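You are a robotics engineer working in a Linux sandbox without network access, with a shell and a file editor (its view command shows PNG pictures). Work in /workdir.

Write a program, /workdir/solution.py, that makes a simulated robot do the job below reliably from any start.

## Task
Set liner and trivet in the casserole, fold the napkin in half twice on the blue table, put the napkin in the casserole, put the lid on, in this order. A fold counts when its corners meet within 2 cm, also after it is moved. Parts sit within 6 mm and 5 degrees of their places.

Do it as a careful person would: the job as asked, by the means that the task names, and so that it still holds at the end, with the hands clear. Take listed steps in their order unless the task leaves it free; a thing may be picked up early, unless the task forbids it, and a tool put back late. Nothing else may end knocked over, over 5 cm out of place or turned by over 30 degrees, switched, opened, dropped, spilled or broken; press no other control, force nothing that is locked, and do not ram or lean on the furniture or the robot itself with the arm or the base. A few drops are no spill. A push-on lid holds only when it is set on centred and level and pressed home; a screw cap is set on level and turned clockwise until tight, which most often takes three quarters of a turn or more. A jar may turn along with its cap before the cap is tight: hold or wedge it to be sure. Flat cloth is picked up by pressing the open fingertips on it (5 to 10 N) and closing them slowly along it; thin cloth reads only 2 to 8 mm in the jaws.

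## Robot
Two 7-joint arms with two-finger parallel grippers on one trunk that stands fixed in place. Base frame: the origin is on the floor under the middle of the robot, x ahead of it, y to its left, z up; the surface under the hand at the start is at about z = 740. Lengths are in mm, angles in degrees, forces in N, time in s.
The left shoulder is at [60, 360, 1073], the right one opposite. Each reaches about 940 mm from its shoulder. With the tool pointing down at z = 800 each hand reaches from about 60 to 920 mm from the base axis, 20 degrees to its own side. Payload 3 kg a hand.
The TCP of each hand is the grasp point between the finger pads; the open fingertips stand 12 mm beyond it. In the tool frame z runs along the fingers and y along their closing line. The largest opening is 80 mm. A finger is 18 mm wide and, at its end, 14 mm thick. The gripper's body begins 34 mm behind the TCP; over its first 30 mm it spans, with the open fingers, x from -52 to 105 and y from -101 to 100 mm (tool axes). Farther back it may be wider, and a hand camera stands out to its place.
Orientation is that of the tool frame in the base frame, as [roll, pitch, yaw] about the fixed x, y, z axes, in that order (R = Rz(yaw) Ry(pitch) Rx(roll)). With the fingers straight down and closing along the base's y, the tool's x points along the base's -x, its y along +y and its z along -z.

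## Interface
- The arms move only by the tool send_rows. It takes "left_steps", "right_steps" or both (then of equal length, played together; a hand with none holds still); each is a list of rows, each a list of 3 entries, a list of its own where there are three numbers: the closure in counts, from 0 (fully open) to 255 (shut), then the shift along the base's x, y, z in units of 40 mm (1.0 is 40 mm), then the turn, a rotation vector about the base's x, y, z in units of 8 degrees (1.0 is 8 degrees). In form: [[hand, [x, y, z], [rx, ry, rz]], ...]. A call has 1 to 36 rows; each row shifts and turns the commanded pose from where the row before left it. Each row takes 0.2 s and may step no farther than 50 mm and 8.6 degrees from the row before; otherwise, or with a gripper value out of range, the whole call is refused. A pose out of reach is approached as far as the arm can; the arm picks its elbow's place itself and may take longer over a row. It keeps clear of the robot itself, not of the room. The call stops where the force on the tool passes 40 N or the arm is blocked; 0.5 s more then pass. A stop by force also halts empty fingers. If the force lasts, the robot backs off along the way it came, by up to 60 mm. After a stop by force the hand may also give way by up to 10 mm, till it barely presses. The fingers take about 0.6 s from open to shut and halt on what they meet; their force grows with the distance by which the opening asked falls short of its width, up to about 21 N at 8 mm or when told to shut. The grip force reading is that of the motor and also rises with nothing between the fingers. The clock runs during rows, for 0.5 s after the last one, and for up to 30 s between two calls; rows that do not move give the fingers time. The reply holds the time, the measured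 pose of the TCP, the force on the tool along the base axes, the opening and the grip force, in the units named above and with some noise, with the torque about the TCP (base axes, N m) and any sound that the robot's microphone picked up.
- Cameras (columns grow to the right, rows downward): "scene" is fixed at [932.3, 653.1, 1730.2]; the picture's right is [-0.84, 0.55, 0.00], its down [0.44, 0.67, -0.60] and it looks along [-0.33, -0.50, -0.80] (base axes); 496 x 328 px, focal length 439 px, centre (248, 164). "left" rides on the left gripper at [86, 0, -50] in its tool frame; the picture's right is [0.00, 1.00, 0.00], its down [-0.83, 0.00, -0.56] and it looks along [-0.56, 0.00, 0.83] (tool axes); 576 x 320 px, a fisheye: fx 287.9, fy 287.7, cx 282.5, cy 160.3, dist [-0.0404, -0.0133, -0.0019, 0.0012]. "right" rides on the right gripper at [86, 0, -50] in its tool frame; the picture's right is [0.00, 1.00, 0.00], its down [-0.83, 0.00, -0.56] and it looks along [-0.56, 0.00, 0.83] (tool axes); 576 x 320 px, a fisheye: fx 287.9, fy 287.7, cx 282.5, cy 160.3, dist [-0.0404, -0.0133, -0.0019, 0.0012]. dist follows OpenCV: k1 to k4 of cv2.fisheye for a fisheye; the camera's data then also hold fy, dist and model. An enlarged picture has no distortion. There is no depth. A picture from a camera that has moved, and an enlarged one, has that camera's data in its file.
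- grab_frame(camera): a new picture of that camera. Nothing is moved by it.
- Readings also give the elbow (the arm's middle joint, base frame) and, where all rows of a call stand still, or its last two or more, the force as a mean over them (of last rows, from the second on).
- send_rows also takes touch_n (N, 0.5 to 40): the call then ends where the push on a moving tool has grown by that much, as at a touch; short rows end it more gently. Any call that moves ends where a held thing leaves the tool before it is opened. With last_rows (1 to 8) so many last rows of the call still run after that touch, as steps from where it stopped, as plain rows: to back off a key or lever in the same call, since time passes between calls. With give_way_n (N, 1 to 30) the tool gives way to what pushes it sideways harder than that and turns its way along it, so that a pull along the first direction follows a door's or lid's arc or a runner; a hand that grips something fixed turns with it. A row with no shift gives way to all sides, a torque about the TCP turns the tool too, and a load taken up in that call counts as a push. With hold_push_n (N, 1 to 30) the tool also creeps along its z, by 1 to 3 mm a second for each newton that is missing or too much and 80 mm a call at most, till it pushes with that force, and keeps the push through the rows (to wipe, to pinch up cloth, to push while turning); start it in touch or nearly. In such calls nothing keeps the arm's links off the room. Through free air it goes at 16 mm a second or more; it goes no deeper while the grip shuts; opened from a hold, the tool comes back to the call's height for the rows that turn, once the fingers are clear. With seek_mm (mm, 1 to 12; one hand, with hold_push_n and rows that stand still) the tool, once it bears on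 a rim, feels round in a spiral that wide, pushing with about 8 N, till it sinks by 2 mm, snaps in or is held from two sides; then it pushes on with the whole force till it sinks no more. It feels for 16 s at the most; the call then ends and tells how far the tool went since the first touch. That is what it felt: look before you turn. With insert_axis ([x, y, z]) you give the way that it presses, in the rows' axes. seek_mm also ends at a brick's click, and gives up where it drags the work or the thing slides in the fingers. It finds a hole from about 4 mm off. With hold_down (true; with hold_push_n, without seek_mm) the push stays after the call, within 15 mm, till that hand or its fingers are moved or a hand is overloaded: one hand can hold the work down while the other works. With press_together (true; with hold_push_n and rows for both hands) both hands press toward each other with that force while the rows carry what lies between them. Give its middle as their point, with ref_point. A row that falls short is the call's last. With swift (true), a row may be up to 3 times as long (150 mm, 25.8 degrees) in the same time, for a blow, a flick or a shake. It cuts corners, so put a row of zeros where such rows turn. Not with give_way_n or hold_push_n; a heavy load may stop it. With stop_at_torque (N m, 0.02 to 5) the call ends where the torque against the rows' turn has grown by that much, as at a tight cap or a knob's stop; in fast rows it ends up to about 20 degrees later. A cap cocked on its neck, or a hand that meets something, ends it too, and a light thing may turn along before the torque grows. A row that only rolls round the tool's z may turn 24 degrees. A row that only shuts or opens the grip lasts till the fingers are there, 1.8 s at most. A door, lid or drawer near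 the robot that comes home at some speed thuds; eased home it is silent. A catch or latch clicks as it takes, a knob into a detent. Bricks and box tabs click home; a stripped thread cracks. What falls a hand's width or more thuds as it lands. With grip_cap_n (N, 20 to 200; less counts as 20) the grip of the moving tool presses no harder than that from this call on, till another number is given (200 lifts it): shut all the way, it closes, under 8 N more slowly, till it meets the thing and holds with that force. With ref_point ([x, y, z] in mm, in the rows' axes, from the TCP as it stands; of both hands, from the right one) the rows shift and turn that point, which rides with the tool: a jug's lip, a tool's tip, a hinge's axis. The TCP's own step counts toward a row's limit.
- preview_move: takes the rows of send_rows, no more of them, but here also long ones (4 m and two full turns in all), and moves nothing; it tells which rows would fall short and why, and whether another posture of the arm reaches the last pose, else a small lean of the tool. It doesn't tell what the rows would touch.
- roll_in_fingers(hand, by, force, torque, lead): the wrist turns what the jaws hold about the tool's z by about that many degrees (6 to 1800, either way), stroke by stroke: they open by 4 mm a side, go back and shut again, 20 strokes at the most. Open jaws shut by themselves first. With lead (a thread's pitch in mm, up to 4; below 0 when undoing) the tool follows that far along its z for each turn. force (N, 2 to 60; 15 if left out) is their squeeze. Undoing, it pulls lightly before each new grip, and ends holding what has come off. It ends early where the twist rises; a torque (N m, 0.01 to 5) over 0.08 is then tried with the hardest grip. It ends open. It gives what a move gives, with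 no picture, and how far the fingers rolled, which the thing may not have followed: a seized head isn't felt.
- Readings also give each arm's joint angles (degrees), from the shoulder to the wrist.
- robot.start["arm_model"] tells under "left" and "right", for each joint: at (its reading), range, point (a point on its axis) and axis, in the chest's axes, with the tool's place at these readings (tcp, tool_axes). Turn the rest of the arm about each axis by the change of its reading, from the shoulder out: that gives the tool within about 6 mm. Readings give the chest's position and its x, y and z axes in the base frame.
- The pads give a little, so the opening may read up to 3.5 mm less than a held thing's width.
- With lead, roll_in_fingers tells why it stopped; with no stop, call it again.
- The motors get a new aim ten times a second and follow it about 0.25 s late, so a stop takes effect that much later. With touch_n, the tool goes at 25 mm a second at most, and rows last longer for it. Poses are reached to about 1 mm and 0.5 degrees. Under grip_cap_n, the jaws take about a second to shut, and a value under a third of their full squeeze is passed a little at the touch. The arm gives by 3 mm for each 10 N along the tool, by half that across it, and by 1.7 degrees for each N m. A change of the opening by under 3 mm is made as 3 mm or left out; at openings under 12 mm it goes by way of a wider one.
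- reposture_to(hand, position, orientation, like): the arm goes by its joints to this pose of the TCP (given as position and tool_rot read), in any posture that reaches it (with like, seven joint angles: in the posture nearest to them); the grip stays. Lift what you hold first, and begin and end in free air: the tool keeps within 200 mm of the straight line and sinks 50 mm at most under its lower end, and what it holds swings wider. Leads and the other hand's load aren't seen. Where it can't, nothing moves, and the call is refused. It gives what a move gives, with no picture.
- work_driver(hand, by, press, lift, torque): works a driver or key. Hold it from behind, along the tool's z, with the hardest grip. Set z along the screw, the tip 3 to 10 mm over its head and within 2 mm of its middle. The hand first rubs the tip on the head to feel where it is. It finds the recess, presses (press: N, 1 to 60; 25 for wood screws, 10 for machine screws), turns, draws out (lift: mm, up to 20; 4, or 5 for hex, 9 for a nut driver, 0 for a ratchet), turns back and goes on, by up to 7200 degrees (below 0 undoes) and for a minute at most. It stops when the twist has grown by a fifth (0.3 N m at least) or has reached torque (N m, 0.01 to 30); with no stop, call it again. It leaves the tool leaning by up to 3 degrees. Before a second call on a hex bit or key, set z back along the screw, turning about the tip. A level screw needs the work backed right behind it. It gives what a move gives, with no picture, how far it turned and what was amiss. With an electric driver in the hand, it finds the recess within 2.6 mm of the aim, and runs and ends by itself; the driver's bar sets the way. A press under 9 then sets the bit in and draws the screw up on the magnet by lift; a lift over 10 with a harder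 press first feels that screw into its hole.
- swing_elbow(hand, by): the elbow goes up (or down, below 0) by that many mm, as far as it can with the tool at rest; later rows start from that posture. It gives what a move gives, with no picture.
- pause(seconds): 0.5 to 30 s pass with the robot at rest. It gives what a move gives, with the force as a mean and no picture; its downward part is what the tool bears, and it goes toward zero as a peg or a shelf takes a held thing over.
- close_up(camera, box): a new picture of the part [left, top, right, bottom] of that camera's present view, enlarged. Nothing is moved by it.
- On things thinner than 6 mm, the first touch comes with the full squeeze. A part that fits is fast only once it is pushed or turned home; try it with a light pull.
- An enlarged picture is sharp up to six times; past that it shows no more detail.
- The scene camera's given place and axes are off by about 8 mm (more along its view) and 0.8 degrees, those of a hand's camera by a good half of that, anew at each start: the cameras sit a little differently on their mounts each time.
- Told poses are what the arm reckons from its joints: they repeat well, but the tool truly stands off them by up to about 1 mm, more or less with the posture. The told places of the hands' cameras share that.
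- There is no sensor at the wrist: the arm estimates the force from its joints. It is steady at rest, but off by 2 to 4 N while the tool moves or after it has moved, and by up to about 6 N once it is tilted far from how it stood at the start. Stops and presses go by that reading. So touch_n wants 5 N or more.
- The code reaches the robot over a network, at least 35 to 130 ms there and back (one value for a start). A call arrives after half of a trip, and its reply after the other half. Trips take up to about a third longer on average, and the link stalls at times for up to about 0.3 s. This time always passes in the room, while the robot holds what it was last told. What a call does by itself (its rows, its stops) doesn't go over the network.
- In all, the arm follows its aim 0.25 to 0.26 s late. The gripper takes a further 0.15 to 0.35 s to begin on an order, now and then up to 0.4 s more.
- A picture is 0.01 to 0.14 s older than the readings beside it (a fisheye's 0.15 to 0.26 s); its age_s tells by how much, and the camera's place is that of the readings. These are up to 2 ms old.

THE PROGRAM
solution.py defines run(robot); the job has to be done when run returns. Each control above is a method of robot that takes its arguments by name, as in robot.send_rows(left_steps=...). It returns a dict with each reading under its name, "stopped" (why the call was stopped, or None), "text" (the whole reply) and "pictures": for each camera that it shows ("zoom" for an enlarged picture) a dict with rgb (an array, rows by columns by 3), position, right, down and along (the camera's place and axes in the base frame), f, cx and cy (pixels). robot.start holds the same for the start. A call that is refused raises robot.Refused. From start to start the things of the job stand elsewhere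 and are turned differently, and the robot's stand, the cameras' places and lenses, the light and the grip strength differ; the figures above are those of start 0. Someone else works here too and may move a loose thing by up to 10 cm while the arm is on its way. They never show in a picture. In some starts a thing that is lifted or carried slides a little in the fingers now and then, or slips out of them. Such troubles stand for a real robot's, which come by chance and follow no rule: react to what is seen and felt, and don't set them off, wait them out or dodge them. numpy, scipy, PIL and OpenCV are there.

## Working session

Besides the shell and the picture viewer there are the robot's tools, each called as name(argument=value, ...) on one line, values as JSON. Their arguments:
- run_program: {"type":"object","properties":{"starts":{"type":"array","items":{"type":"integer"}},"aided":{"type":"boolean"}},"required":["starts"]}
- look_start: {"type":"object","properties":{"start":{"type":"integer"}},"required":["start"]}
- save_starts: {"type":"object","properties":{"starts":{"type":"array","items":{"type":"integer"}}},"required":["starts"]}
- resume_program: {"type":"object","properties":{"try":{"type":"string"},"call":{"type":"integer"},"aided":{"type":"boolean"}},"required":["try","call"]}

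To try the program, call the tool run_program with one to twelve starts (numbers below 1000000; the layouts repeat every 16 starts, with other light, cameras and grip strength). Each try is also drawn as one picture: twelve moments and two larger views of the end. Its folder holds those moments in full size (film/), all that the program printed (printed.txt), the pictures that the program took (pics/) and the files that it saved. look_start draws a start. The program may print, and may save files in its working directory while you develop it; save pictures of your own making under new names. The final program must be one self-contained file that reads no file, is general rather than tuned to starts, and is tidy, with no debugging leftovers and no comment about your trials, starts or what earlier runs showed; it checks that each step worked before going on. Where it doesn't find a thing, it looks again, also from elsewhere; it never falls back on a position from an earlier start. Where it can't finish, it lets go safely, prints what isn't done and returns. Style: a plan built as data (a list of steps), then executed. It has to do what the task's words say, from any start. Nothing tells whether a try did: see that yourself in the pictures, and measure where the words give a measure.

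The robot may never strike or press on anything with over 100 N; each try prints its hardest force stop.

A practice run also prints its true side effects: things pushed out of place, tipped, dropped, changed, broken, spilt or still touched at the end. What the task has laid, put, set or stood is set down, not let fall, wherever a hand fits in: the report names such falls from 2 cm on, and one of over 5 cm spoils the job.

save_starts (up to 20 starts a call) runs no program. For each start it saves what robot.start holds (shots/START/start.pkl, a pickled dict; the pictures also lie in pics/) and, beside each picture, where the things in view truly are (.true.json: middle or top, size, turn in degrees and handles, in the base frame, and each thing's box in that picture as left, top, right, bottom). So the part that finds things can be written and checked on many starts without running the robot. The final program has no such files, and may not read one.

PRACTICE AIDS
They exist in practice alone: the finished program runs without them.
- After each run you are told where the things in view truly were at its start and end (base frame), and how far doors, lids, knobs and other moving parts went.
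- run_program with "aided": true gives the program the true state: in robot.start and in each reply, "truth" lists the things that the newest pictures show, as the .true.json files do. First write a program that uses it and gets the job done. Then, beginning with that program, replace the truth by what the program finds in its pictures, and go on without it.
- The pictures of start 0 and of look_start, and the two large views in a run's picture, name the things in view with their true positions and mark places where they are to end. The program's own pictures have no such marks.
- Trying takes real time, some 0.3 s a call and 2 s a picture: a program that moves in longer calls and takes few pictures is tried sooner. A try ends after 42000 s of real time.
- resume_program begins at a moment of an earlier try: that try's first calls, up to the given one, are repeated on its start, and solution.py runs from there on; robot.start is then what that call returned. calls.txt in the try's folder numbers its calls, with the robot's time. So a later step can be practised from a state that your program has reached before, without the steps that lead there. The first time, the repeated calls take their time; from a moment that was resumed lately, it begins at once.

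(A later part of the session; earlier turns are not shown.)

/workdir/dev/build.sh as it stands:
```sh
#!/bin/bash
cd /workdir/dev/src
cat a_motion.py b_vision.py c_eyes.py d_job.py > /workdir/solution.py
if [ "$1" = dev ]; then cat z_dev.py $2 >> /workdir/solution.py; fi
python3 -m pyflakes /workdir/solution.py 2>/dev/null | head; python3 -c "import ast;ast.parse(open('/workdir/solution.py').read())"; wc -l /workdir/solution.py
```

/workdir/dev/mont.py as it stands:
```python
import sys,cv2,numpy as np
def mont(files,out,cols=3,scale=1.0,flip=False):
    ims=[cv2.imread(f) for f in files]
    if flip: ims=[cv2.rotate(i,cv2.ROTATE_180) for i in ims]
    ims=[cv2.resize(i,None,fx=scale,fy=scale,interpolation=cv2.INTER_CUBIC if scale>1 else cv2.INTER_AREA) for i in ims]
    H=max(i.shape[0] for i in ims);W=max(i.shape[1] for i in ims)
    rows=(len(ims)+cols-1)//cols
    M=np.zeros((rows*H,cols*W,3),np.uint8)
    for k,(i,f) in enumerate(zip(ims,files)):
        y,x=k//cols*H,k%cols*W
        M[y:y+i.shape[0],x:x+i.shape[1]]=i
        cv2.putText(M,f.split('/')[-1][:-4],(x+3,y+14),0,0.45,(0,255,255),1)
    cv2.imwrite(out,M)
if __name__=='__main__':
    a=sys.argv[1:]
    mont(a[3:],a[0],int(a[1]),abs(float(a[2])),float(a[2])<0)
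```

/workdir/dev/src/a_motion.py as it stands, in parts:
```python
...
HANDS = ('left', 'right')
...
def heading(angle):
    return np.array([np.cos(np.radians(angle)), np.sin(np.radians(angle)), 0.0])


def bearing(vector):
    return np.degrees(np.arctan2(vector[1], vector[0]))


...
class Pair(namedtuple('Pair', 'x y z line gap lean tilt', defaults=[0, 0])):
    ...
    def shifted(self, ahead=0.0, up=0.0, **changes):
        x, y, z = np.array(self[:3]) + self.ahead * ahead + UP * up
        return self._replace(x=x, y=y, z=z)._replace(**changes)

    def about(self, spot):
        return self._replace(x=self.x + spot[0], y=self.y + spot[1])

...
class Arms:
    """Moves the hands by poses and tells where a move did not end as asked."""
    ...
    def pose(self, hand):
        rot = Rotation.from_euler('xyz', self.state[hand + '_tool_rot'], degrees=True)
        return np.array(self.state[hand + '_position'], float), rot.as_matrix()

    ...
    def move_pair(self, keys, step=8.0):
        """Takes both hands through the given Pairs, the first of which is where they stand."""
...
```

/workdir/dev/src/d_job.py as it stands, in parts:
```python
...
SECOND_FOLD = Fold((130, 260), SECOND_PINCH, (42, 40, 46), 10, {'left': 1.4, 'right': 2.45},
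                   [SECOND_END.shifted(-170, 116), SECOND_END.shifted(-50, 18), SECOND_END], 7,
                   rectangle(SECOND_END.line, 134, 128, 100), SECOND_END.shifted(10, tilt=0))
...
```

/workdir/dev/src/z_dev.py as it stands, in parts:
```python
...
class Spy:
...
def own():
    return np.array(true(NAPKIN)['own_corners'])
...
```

```bash
cd /workdir/runs; ls 035_start103/pics/*.png | tail -22 | tr '\n' ' '; ls 035_start110/pics/*.png | sed -n '28,48p' | tr '\n' ' '; cd 035_start103/pics; python3 - <<'E'
import cv2,glob,numpy as np
def crop(f):
    im=cv2.imread(f); b,g,r=im.astype(int).transpose(2,0,1); m=((g-b)>50)&(r<1.4*g)
    m=cv2.morphologyEx(m.astype(np.uint8),cv2.MORPH_OPEN,np.ones((3,3)))
    ys,xs=np.nonzero(m); cy,cx=int(np.median(ys)),int(np.median(xs))
    im=cv2.copyMakeBorder(im,100,100,100,100,0)
    return cv2.resize(im[cy:cy+200,cx:cx+200],None,fx=2.5,fy=2.5,interpolation=cv2.INTER_CUBIC)
fs=['199_left.png','208_right.png','215_right.png']
fs=sorted(glob.glob('*.png'))
sel=[f for f in fs if 185<int(f[:3])<240]
print(sel)
ims=[crop(f) for f in sel][:6]
while len(ims)<6: ims.append(ims[0]*0)
cv2.imwrite('/workdir/dev/m.png',np.vstack([np.hstack(ims[:3]),np.hstack(ims[3:6])]))
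E
```

```text
035_start103/pics/136_right.png 035_start103/pics/140_right.png 035_start103/pics/153_right.png 035_start103/pics/157_left.png 035_start103/pics/167_left.png 035_start103/pics/176_right.png 035_start103/pics/183_right.png 035_start103/pics/196_left.png 035_start103/pics/199_left.png 035_start103/pics/208_right.png 035_start103/pics/215_right.png 035_start103/pics/228_left.png 035_start103/pics/232_right.png 035_start103/pics/236_left.png 035_start103/pics/251_right.png 035_start103/pics/262_right.png 035_start103/pics/265_right.png 035_start103/pics/270_left.png 035_start103/pics/275_left.png 035_start103/pics/284_right.png 035_start103/pics/287_right.png 035_start103/pics/299_right.png 035_start110/pics/115_left.png 035_start110/pics/127_right.png 035_start110/pics/130_right.png 035_start110/pics/135_right.png 035_start110/pics/138_right.png 035_start110/pics/151_right.png 035_start110/pics/156_left.png 035_start110/pics/165_left.png 035_start110/pics/174_right.png 035_start110/pics/181_right.png 035_start110/pics/194_left.png 035_start110/pics/197_left.png 035_start110/pics/206_right.png 035_start110/pics/213_right.png 035_start110/pics/226_left.png 035_start110/pics/230_right.png 035_start110/pics/234_left.png 035_start110/pics/259_right.png 035_start110/pics/263_left.png 035_start110/pics/288_right.png 035_start110/pics/292_left.png ['196_left.png', '199_left.png', '208_right.png', '215_right.png', '228_left.png', '232_right.png', '236_left.png']
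```

View /workdir/dev/m.png

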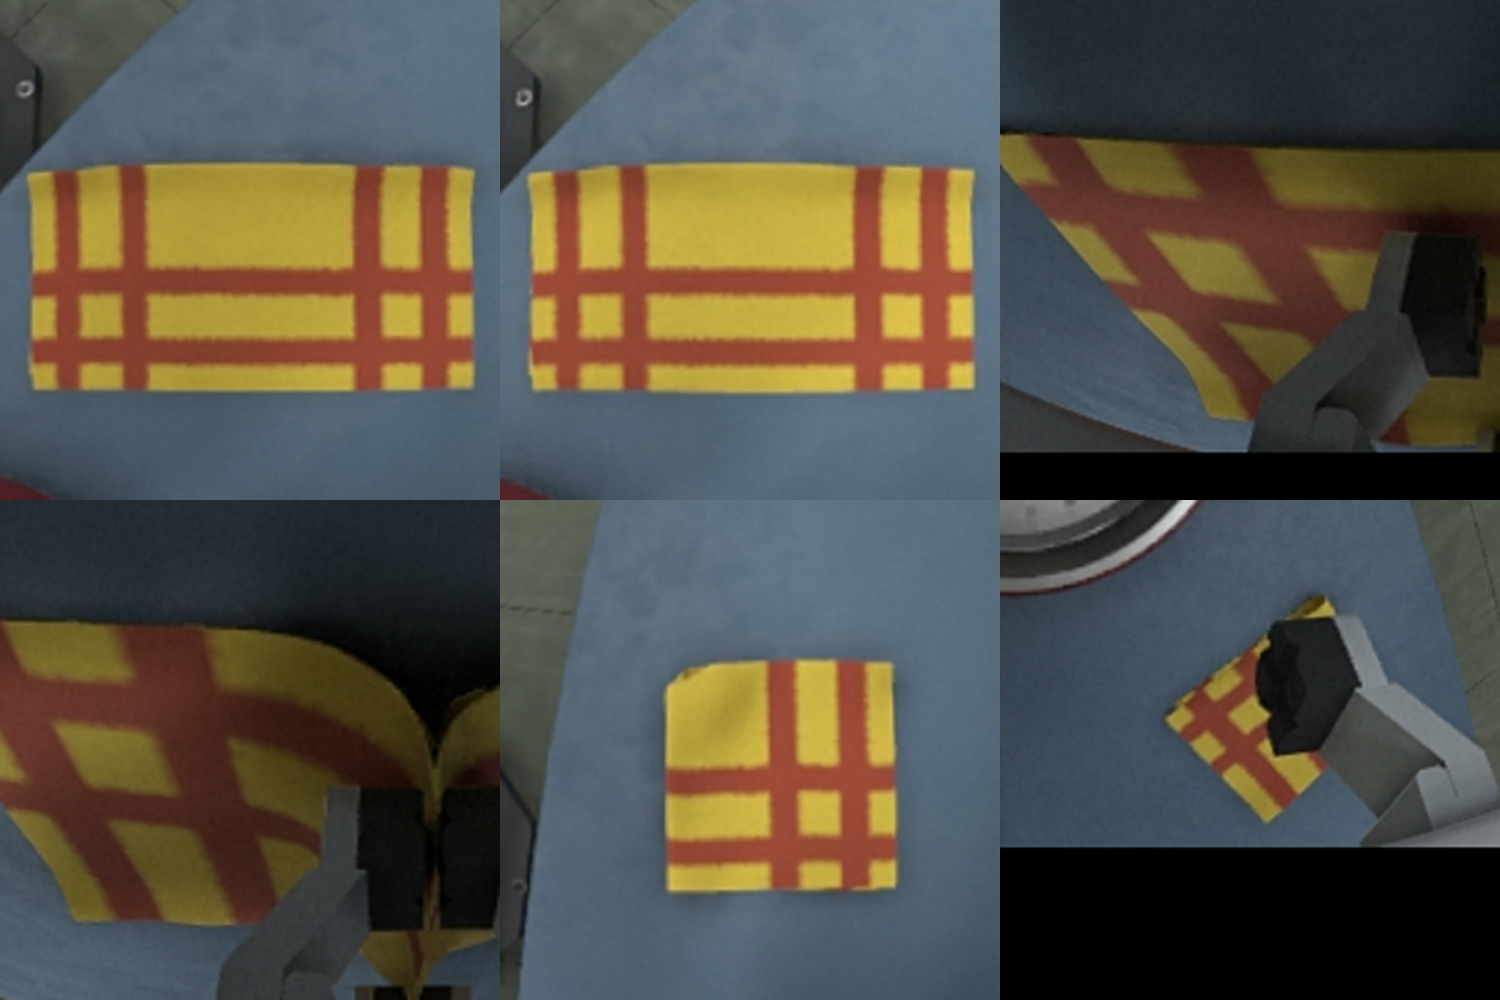

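```bash
cd /workdir/runs; python3 ../dev/mont.py /workdir/dev/m.png 2 1.3 035_start103/pics/251_right.png 035_start103/pics/262_right.png 035_start102/pics/$(ls 035_start102/pics | grep png | tail -8 | head -1) 035_start102/pics/$(ls 035_start102/pics | grep png | tail -7 | head -1)
```

```text
(no output)
```

View /workdir/dev/m.png

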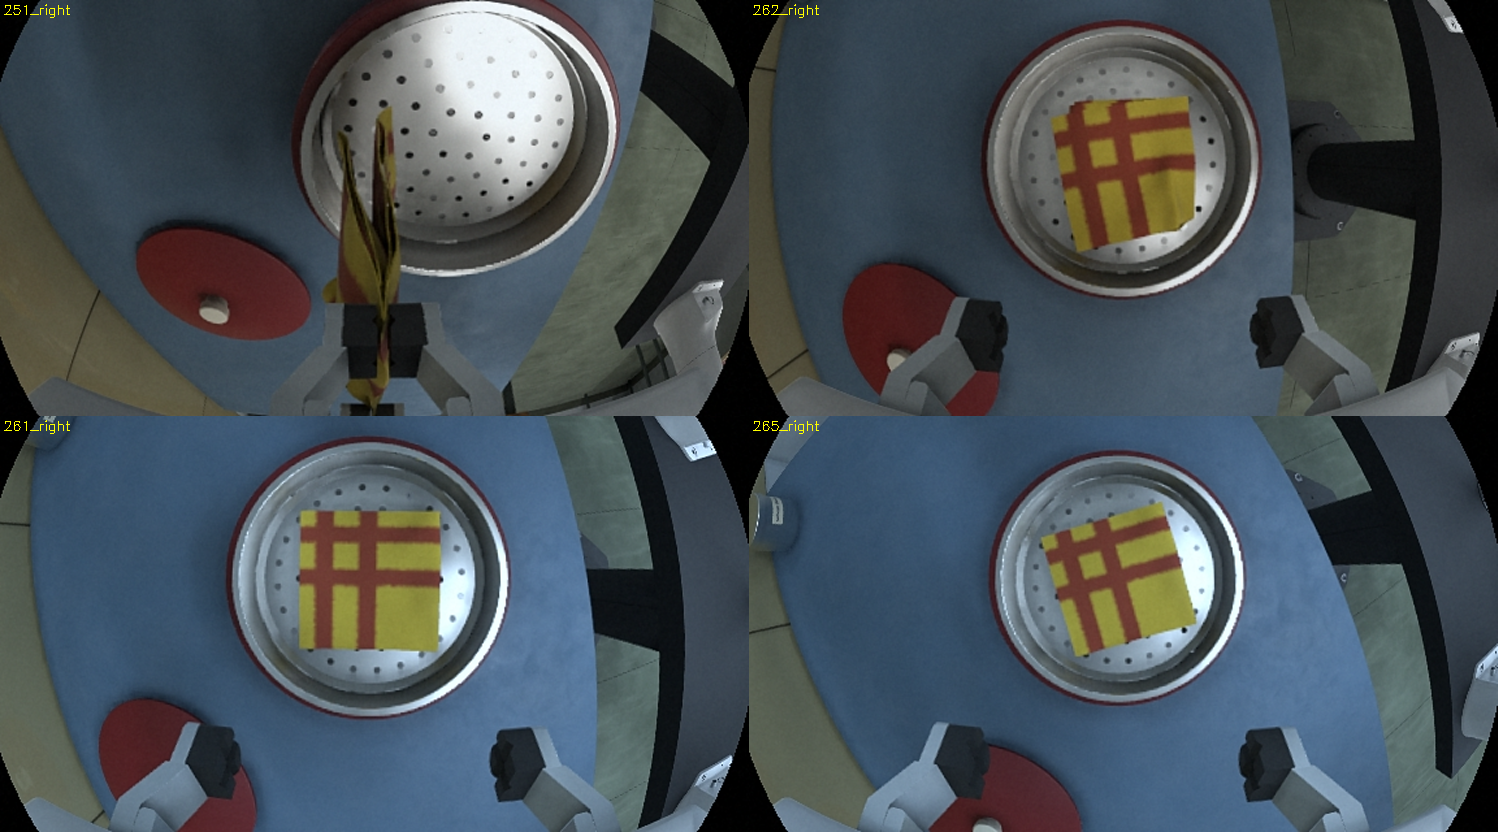

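```bash
cd /workdir/dev; sed -n '176,184p' ../runs/035_start110/calls.txt; cat > src/x_res.py <<'E'

def hang(arms, tag=''):
    arms.robot.grab_frame(camera='right')
    l, r = arms.pose('left')[0], arms.pose('right')[0]; m = (l + r) / 2; line = bearing(l - r)
    C = own() - m
    print(tag, 'z %.0f' % (m[2] - 752), 'v', (C @ heading(line + 90)).round().astype(int).tolist(), 'h', (own()[:, 2] - 740).astype(int).tolist(), 'u', (C @ heading(line)).round().astype(int).tolist())
def run(robot):
    arms = Arms(Spy(robot)); arms.closure = dict.fromkeys(HANDS, 255)
    m = (arms.pose('left')[0] + arms.pose('right')[0]) / 2
    spot = np.round((m - np.array(SECOND_FOLD.way[0][:3])) / 5) * 5
    way = [k.about(spot) for k in SECOND_FOLD.way]
    print(spot, m, way[0])
    arms.move_pair(way, 7); hang(arms, 'as before')
    top = way[0]
    arms.move_pair([way[-1], way[-1].shifted(-10, 20), way[-1].shifted(-70, z=top.z), top], 10); hang(arms, 'up again')
    for k in range(3):
        arms.move_pair(way, 7); hang(arms, 'again')
        arms.move_pair([way[-1], way[-1].shifted(-10, 20), way[-1].shifted(-70, z=top.z), top], 10); hang(arms, 'up again')
E
./build.sh dev x_res.py
```

```text
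176 301.8 s send_rows
177 302.9 s send_rows
178 304.0 s pause
179 304.1 s grab_frame
180 310.6 s send_rows
181 317.3 s send_rows
182 319.3 s send_rows
183 321.1 s send_rows
184 323.8 s send_rows
1276 /workdir/solution.py
```

resume_program(try="035_start110", call=180, aided=true)

```text
start 110: the program ran to its end; ended at 361 s after 16 calls; force stops 0; side effects: roti cloth is still touched; picture: runs/038_start110/film.png
truly, at the start (base frame, mm): casserole middle [563.0, -42.0, 768.0], turned -86.0 degrees; steel liner middle [593.0, -367.0, 767.0], turned 60.0 degrees; steel trivet middle [511.0, 587.0, 750.0], turned 79.0 degrees; napkin middle [545.0, 233.0, 741.0], its own corners [[408.0, 352.0, 741.0], [431.0, 94.0, 742.0], [682.0, 113.0, 743.0], [666.0, 371.0, 742.0]], 100% lying open; blue table top [750.0, 100.0, 740.0], turned -90.0 degrees; casserole top [563.0, -42.0, 756.0], turned -86.0 degrees; casserole lid middle [882.0, 107.0, 763.0], turned -92.0 degrees
truly, at the end (base frame, mm): casserole middle [565.0, -42.0, 768.0], turned -86.0 degrees; steel liner middle [565.0, -42.0, 775.0], turned 61.0 degrees; steel trivet middle [565.0, -43.0, 762.0], turned 82.0 degrees; napkin middle [645.0, 291.0, 814.0], its own corners [[655.0, 233.0, 752.0], [655.0, 232.0, 753.0], [641.0, 228.0, 756.0], [670.0, 230.0, 757.0]], 6% lying open; blue table top [750.0, 100.0, 740.0], turned -90.0 degrees; casserole top [565.0, -42.0, 756.0], turned -86.0 degrees; casserole lid middle [882.0, 107.0, 763.0], turned -92.0 degrees
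[515. 270.   0.] [638.5 292.1 882.3] Pair(x=np.float64(638.100969126526), y=np.float64(291.70602220836633), z=np.float64(882.0), line=100, gap=98, lean=8, tilt=22)
as before z 13 v [-121, -116, -84, -121] h [1, 1, 1, 4] u [-60, -58, -66, -63]
up again z 130 v [-10, -7, 14, -23] h [11, 13, 23, 17] u [-61, -62, -65, -66]
again z 14 v [-121, -114, -84, -121] h [1, 1, 1, 3] u [-61, -58, -64, -62]
up again z 130 v [-11, -10, 11, -25] h [12, 13, 24, 18] u [-61, -62, -65, -67]
again z 14 v [-117, -110, -93, -118] h [10, 12, 1, 19] u [-64, -61, -63, -64]
up again z 130 v [-11, -10, 2, -24] h [11, 13, 16, 17] u [-61, -61, -64, -66]
again z 14 v [-117, -109, -93, -118] h [11, 13, 0, 21] u [-64, -62, -62, -63]
up again z 130 v [-8, -8, 6, -22] h [12, 13, 16, 17] u [-61, -62, -64, -67]
```

```bash
cd /workdir/dev; ls; ls src; wc -l src/*.py; cat build.sh; cat src/a_motion.py
```

```text
all_left.png
all_right.png
all_scene.png
base.py
build.sh
cam.py
colstat.py
counter
exp13.py
fs.py
last.sh
lg.sh
lib.py
m.png
m2.png
meas.py
mont.py
out.sh
post.py
rl.py
src
src_031
src_034
st.py
sum.py
t1.py
t2.py
t3.py
t4.py
t5.py
t6.py
tr.py
a_motion.py
b_vision.py
c_eyes.py
d_job.py
x_elbow.py
x_exp.py
x_res.py
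x_run.py
x_run25.py
y_lay.py
y_lid.py
y_pinch.py
y_re.py
y_stress.py
z_dev.py
   284 src/a_motion.py
   255 src/b_vision.py
   128 src/c_eyes.py
   488 src/d_job.py
    48 src/x_elbow.py
   253 src/x_exp.py
    18 src/x_res.py
   131 src/x_run.py
   115 src/x_run25.py
    51 src/y_lay.py
    15 src/y_lid.py
    22 src/y_pinch.py
    14 src/y_re.py
    76 src/y_stress.py
   103 src/z_dev.py
  2001 total
#!/bin/bash
cd /workdir/dev/src
cat a_motion.py b_vision.py c_eyes.py d_job.py > /workdir/solution.py
if [ "$1" = dev ]; then cat z_dev.py $2 >> /workdir/solution.py; fi
python3 -m pyflakes /workdir/solution.py 2>/dev/null | head; python3 -c "import ast;ast.parse(open('/workdir/solution.py').read())"; wc -l /workdir/solution.py
"""Line a casserole with liner and trivet, fold a napkin twice, lay it in and put the lid on.

Lengths are in mm and angles in degrees, in the robot's base frame.
"""
from collections import namedtuple
from itertools import cycle

import cv2
import numpy as np
from scipy import ndimage
from scipy.optimize import least_squares
from scipy.spatial.transform import Rotation

HANDS = ('left', 'right')
SIDE = {'left': 1, 'right': -1}
TABLE_Z = 740.0
CLEAR_Z = 900.0
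FINGERTIP = 12.0
UP = np.array([0.0, 0.0, 1.0])
TOOL_DOWN = np.diag([-1.0, 1.0, -1.0])
PARKING = {'left': np.array([320.0, 480.0, 1080.0]), 'right': np.array([340.0, -400.0, 1080.0])}

# How the joints change as the upper arm swings the elbow outward while the tool stays.
ELBOW_OUT = np.array([-0.9, 0.5, 1.0, 0.0, -0.7, 0.0, 0.5])


class Trouble(Exception):
    """A step did not go as it should."""


# ---------------------------------------------------------------- geometry

def turn(axis, angle):
    return Rotation.from_rotvec(np.asarray(axis, float) * angle, degrees=True).as_matrix()


def heading(angle):
    return np.array([np.cos(np.radians(angle)), np.sin(np.radians(angle)), 0.0])


def bearing(vector):
    return np.degrees(np.arctan2(vector[1], vector[0]))


def at(point, z):
    return np.array([point[0], point[1], z], float)


def unit(vector):
    return vector / np.linalg.norm(vector)


def swing(a, b):
    """The smallest turn that takes the direction a to the direction b."""
    axis = np.cross(a, b)
    sine = np.linalg.norm(axis)
    return turn(axis / (sine + 1e-12), np.degrees(np.arctan2(sine, a @ b)))


def apart(a, b):
    """Distance in the table's plane."""
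    return np.linalg.norm(np.asarray(a)[..., :2] - np.asarray(b)[..., :2], axis=-1)


def tool(yaw, lean=0.0, tilt=0.0):
    """Fingers down; lean moves the wrist to the camera's side, tilt along the closing line."""
    return turn(UP, yaw) @ turn([1, 0, 0], -tilt) @ turn([0, 1, 0], -lean) @ TOOL_DOWN


def yaw_of(hand, rot):
    """The tool's yaw, within the range that this hand's wrist can turn through."""
    middle = -SIDE[hand] * 65
    return middle + (bearing(rot[:, 1]) - 90 - middle + 180) % 360 - 180


def other(hand):
    return 'left' if hand == 'right' else 'right'


def nearer_hand(point):
    return 'left' if point[1] > 0 else 'right'


def shoulder(hand):
    return np.array([60.0, SIDE[hand] * 360.0, 1073.0])


def facing(point):
    """The line along which the two hands stand side by side at point with the arms well apart."""
    return 90 + np.mean([bearing(point - shoulder(hand)) for hand in HANDS])


def reach_left(hand, position, rot):
    """How much farther the arm could stretch with the tool in this pose."""
    axis = rot[:, 2]
    arm = position - 207 * axis - shoulder(hand)
    along = arm @ axis
    across = np.sqrt((arm ** 2).sum(-1) - along ** 2) - 88
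    return 715 - np.hypot(along, across)


def uncramped(hand, position, rot):
    """The pose, moved out from the shoulder if the arm would be tightly folded in it."""
    outward = unit(at(position - shoulder(hand), 0))
    return position + outward * max(reach_left(hand, position, rot) - 360, 0), rot


class Pair(namedtuple('Pair', 'x y z line gap lean tilt', defaults=[0, 0])):
    """Both hands back to back on one crease.

    line is the bearing from the right hand to the left one. Cloth is drawn toward
    line + 90, and tilt lets the wrists lead that way.
    """

    @property
    def ahead(self):
        return heading(self.line + 90)

    def shifted(self, ahead=0.0, up=0.0, **changes):
        x, y, z = np.array(self[:3]) + self.ahead * ahead + UP * up
        return self._replace(x=x, y=y, z=z)._replace(**changes)

    def about(self, spot):
        return self._replace(x=self.x + spot[0], y=self.y + spot[1])

    def poses(self):
        half = heading(self.line) * self.gap / 2
        return {'left': (np.array(self[:3]) + half, tool(self.line - 180, self.lean, -self.tilt)),
                'right': (np.array(self[:3]) - half, tool(self.line, self.lean, self.tilt))}


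# ---------------------------------------------------------------- motion

class Arms:
    """Moves the hands by poses and tells where a move did not end as asked."""

    def __init__(self, robot):
        self.robot = robot
        self.state = robot.start
        self.closure = dict.fromkeys(HANDS, 0)

    def pose(self, hand):
        rot = Rotation.from_euler('xyz', self.state[hand + '_tool_rot'], degrees=True)
        return np.array(self.state[hand + '_position'], float), rot.as_matrix()

    def width(self, hand):
        return self.state[hand + '_grip_width']

    def set_opening(self, hand, opening):
        self.closure[hand] = int(round(255 * (1 - opening / 80)))

    def send(self, rows, **options):
        self.state = self.robot.send_rows(**{h + '_steps': r for h, r in rows.items()}, **options)
        return self.state['stopped']

    def still_row(self, hand):
        return [self.closure[hand], [0, 0, 0], [0, 0, 0]]

    def grip(self, hands, opening):
        for hand in hands:
            self.set_opening(hand, opening)
        return self.send({hand: [self.still_row(hand)] * 5 for hand in hands})

    def miss(self, entry):
        """How far the hands are from the poses of entry, a degree counting as 1.5 mm."""
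        misses = []
        for hand, (position, rot) in entry.items():
            now, now_rot = self.pose(hand)
            twist = np.degrees(Rotation.from_matrix(rot @ now_rot.T).magnitude())
            misses += [np.linalg.norm(position - now), 1.5 * twist]
        return max(misses)

    def rows_through(self, path):
        rows = {}
        for hand in path[0]:
            poses = [self.pose(hand)] + [entry[hand] for entry in path]
            rows[hand] = []
            for (p0, r0), (p1, r1) in zip(poses, poses[1:]):
                spin = Rotation.from_matrix(r1 @ r0.T).as_rotvec(degrees=True)
                count = int(max(np.linalg.norm(p1 - p0) / 49, np.linalg.norm(spin) / 8.5)) + 1
                row = [self.closure[hand], ((p1 - p0) / 40 / count).tolist(), (spin / 8 / count).tolist()]
                rows[hand] += [row] * count
        length = max(map(len, rows.values()))
        return {hand: (r + [self.still_row(hand)] * length)[:min(length, 36)] for hand, r in rows.items()}

    def follow(self, path, **options):
        """Plays the entries {hand: pose} of path, one a row; returns why it stopped, if it did."""
        shortfalls = 0
        while path:
            part = path[:34]
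            stopped = self.send(self.rows_through(part), **options)
            if stopped and 'other arm' not in stopped:
                return stopped
            misses = [self.miss(entry) for entry in part]
            if misses[-1] < 4.5:
                path = path[34:]
                continue
            shortfalls += 1
            if shortfalls > 9:
                return 'a hand cannot get to its pose'
            path = path[min(np.argmin(misses) + shortfalls // 3, len(part) - 1):]
        return None

    def line_to(self, goals, step):
        legs, count = {}, 1
        for hand, (position, rot) in goals.items():
            start, start_rot = self.pose(hand)
            yaw = yaw_of(hand, rot) - yaw_of(hand, start_rot)
            rest = Rotation.from_matrix(turn(UP, -yaw) @ rot @ start_rot.T).as_rotvec(degrees=True)
            legs[hand] = start, start_rot, position - start, yaw, rest
            count = max(count, np.linalg.norm(position - start) / step,
                        (abs(yaw) + np.linalg.norm(rest)) / 8)
        return [{hand: (start + shift * s, turn(UP, yaw * s) @ turn(rest, s) @ start_rot)
                 for hand, (start, start_rot, shift, yaw, rest) in legs.items()}
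                for s in np.linspace(0, 1, int(np.ceil(count)) + 1)[1:]]

    def move_all(self, goals, step=30.0, **options):
        stopped = self.follow(self.line_to(goals, step), **options)
        if stopped:
            raise Trouble(stopped)

    def move(self, hand, position, rot=None, step=30.0, **options):
        self.move_all({hand: (position, self.pose(hand)[1] if rot is None else rot)}, step, **options)

    def travel(self, hand, position, rot, opening, swivel=0):
        """Takes an empty hand up and through free air to a pose, with the elbow up and swung out by swivel."""
        self.raise_to(hand, CLEAR_Z)
        if abs(self.width(hand) - opening) > 3:
            self.grip([hand], opening)
        slew = -SIDE[hand] * bearing(position - shoulder(hand))
        like = np.array([slew, 15, 0, 100, 0, 65, slew + SIDE[hand] * yaw_of(hand, rot)]) + swivel * ELBOW_OUT
        try:
            self.state = self.robot.reposture_to(
                hand=hand, position=position.tolist(), like=like.tolist(),
                orientation=Rotation.from_matrix(rot).as_euler('xyz', degrees=True).tolist())
        except self.robot.Refused:
            self.follow(self.line_to({hand: (position, rot)}, 45))

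    def raise_to(self, hand, z, step=20.0):
        position = self.pose(hand)[0]
        if position[2] < z - 1:
            self.move(hand, at(position, z), step=step)

    def feel_down(self, hand, z, step=4.0):
        """Lowers the hand to z; tells whether it touched something on the way."""
        position, rot = self.pose(hand)
        return bool(self.follow(self.line_to({hand: (at(position, z), rot)}, step), touch_n=6))

    def drag(self, hand, shift, push):
        """Presses the fingertips on what is right under them and shifts them sideways."""
        count = round(np.linalg.norm(shift) / 5)
        row = [self.closure[hand], (shift / 40 / count).tolist(), [0, 0, 0]]
        self.send({hand: [self.still_row(hand)] * 6 + [row] * count}, hold_push_n=push)

    def move_pair(self, keys, step=8.0):
        """Takes both hands through the given Pairs, the first of which is where they stand."""
        path = []
        for a, b in zip(keys, keys[1:]):
            change = np.subtract(b, a)
            arc = np.radians(abs(change[3])) * a.gap / 2
            count = max(1, (np.linalg.norm(change[:3]) + arc) / step, np.abs(change[[3, 5, 6]]).sum() / 4)
            path += [Pair(*(np.array(a) + change * s)).poses()
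                     for s in np.linspace(0, 1, int(np.ceil(count)) + 1)[1:]]
        stopped = self.follow(path)
        if stopped:
            raise Trouble(stopped)

    def slide_jaws(self, openings, shift=(0, 0, 0), hands=HANDS, **options):
        """Takes the jaws through these openings, one a row, while the hands shift."""
        rows = {hand: [] for hand in hands}
        for opening in openings:
            for hand in hands:
                self.set_opening(hand, opening)
                rows[hand].append([self.closure[hand], (np.divide(shift, 40 * len(openings))).tolist(), [0, 0, 0]])
        self.send(rows, **options)

    def park(self, hand):
        if np.linalg.norm(self.pose(hand)[0] - PARKING[hand]) > 20:
            self.travel(hand, PARKING[hand], tool(0), 80)

    def make_way(self, hand, spot):
        """Parks the other hand if it is near the spot that this one is going to."""
        if apart(self.pose(other(hand))[0], spot) < 450:
            self.park(other(hand))
```

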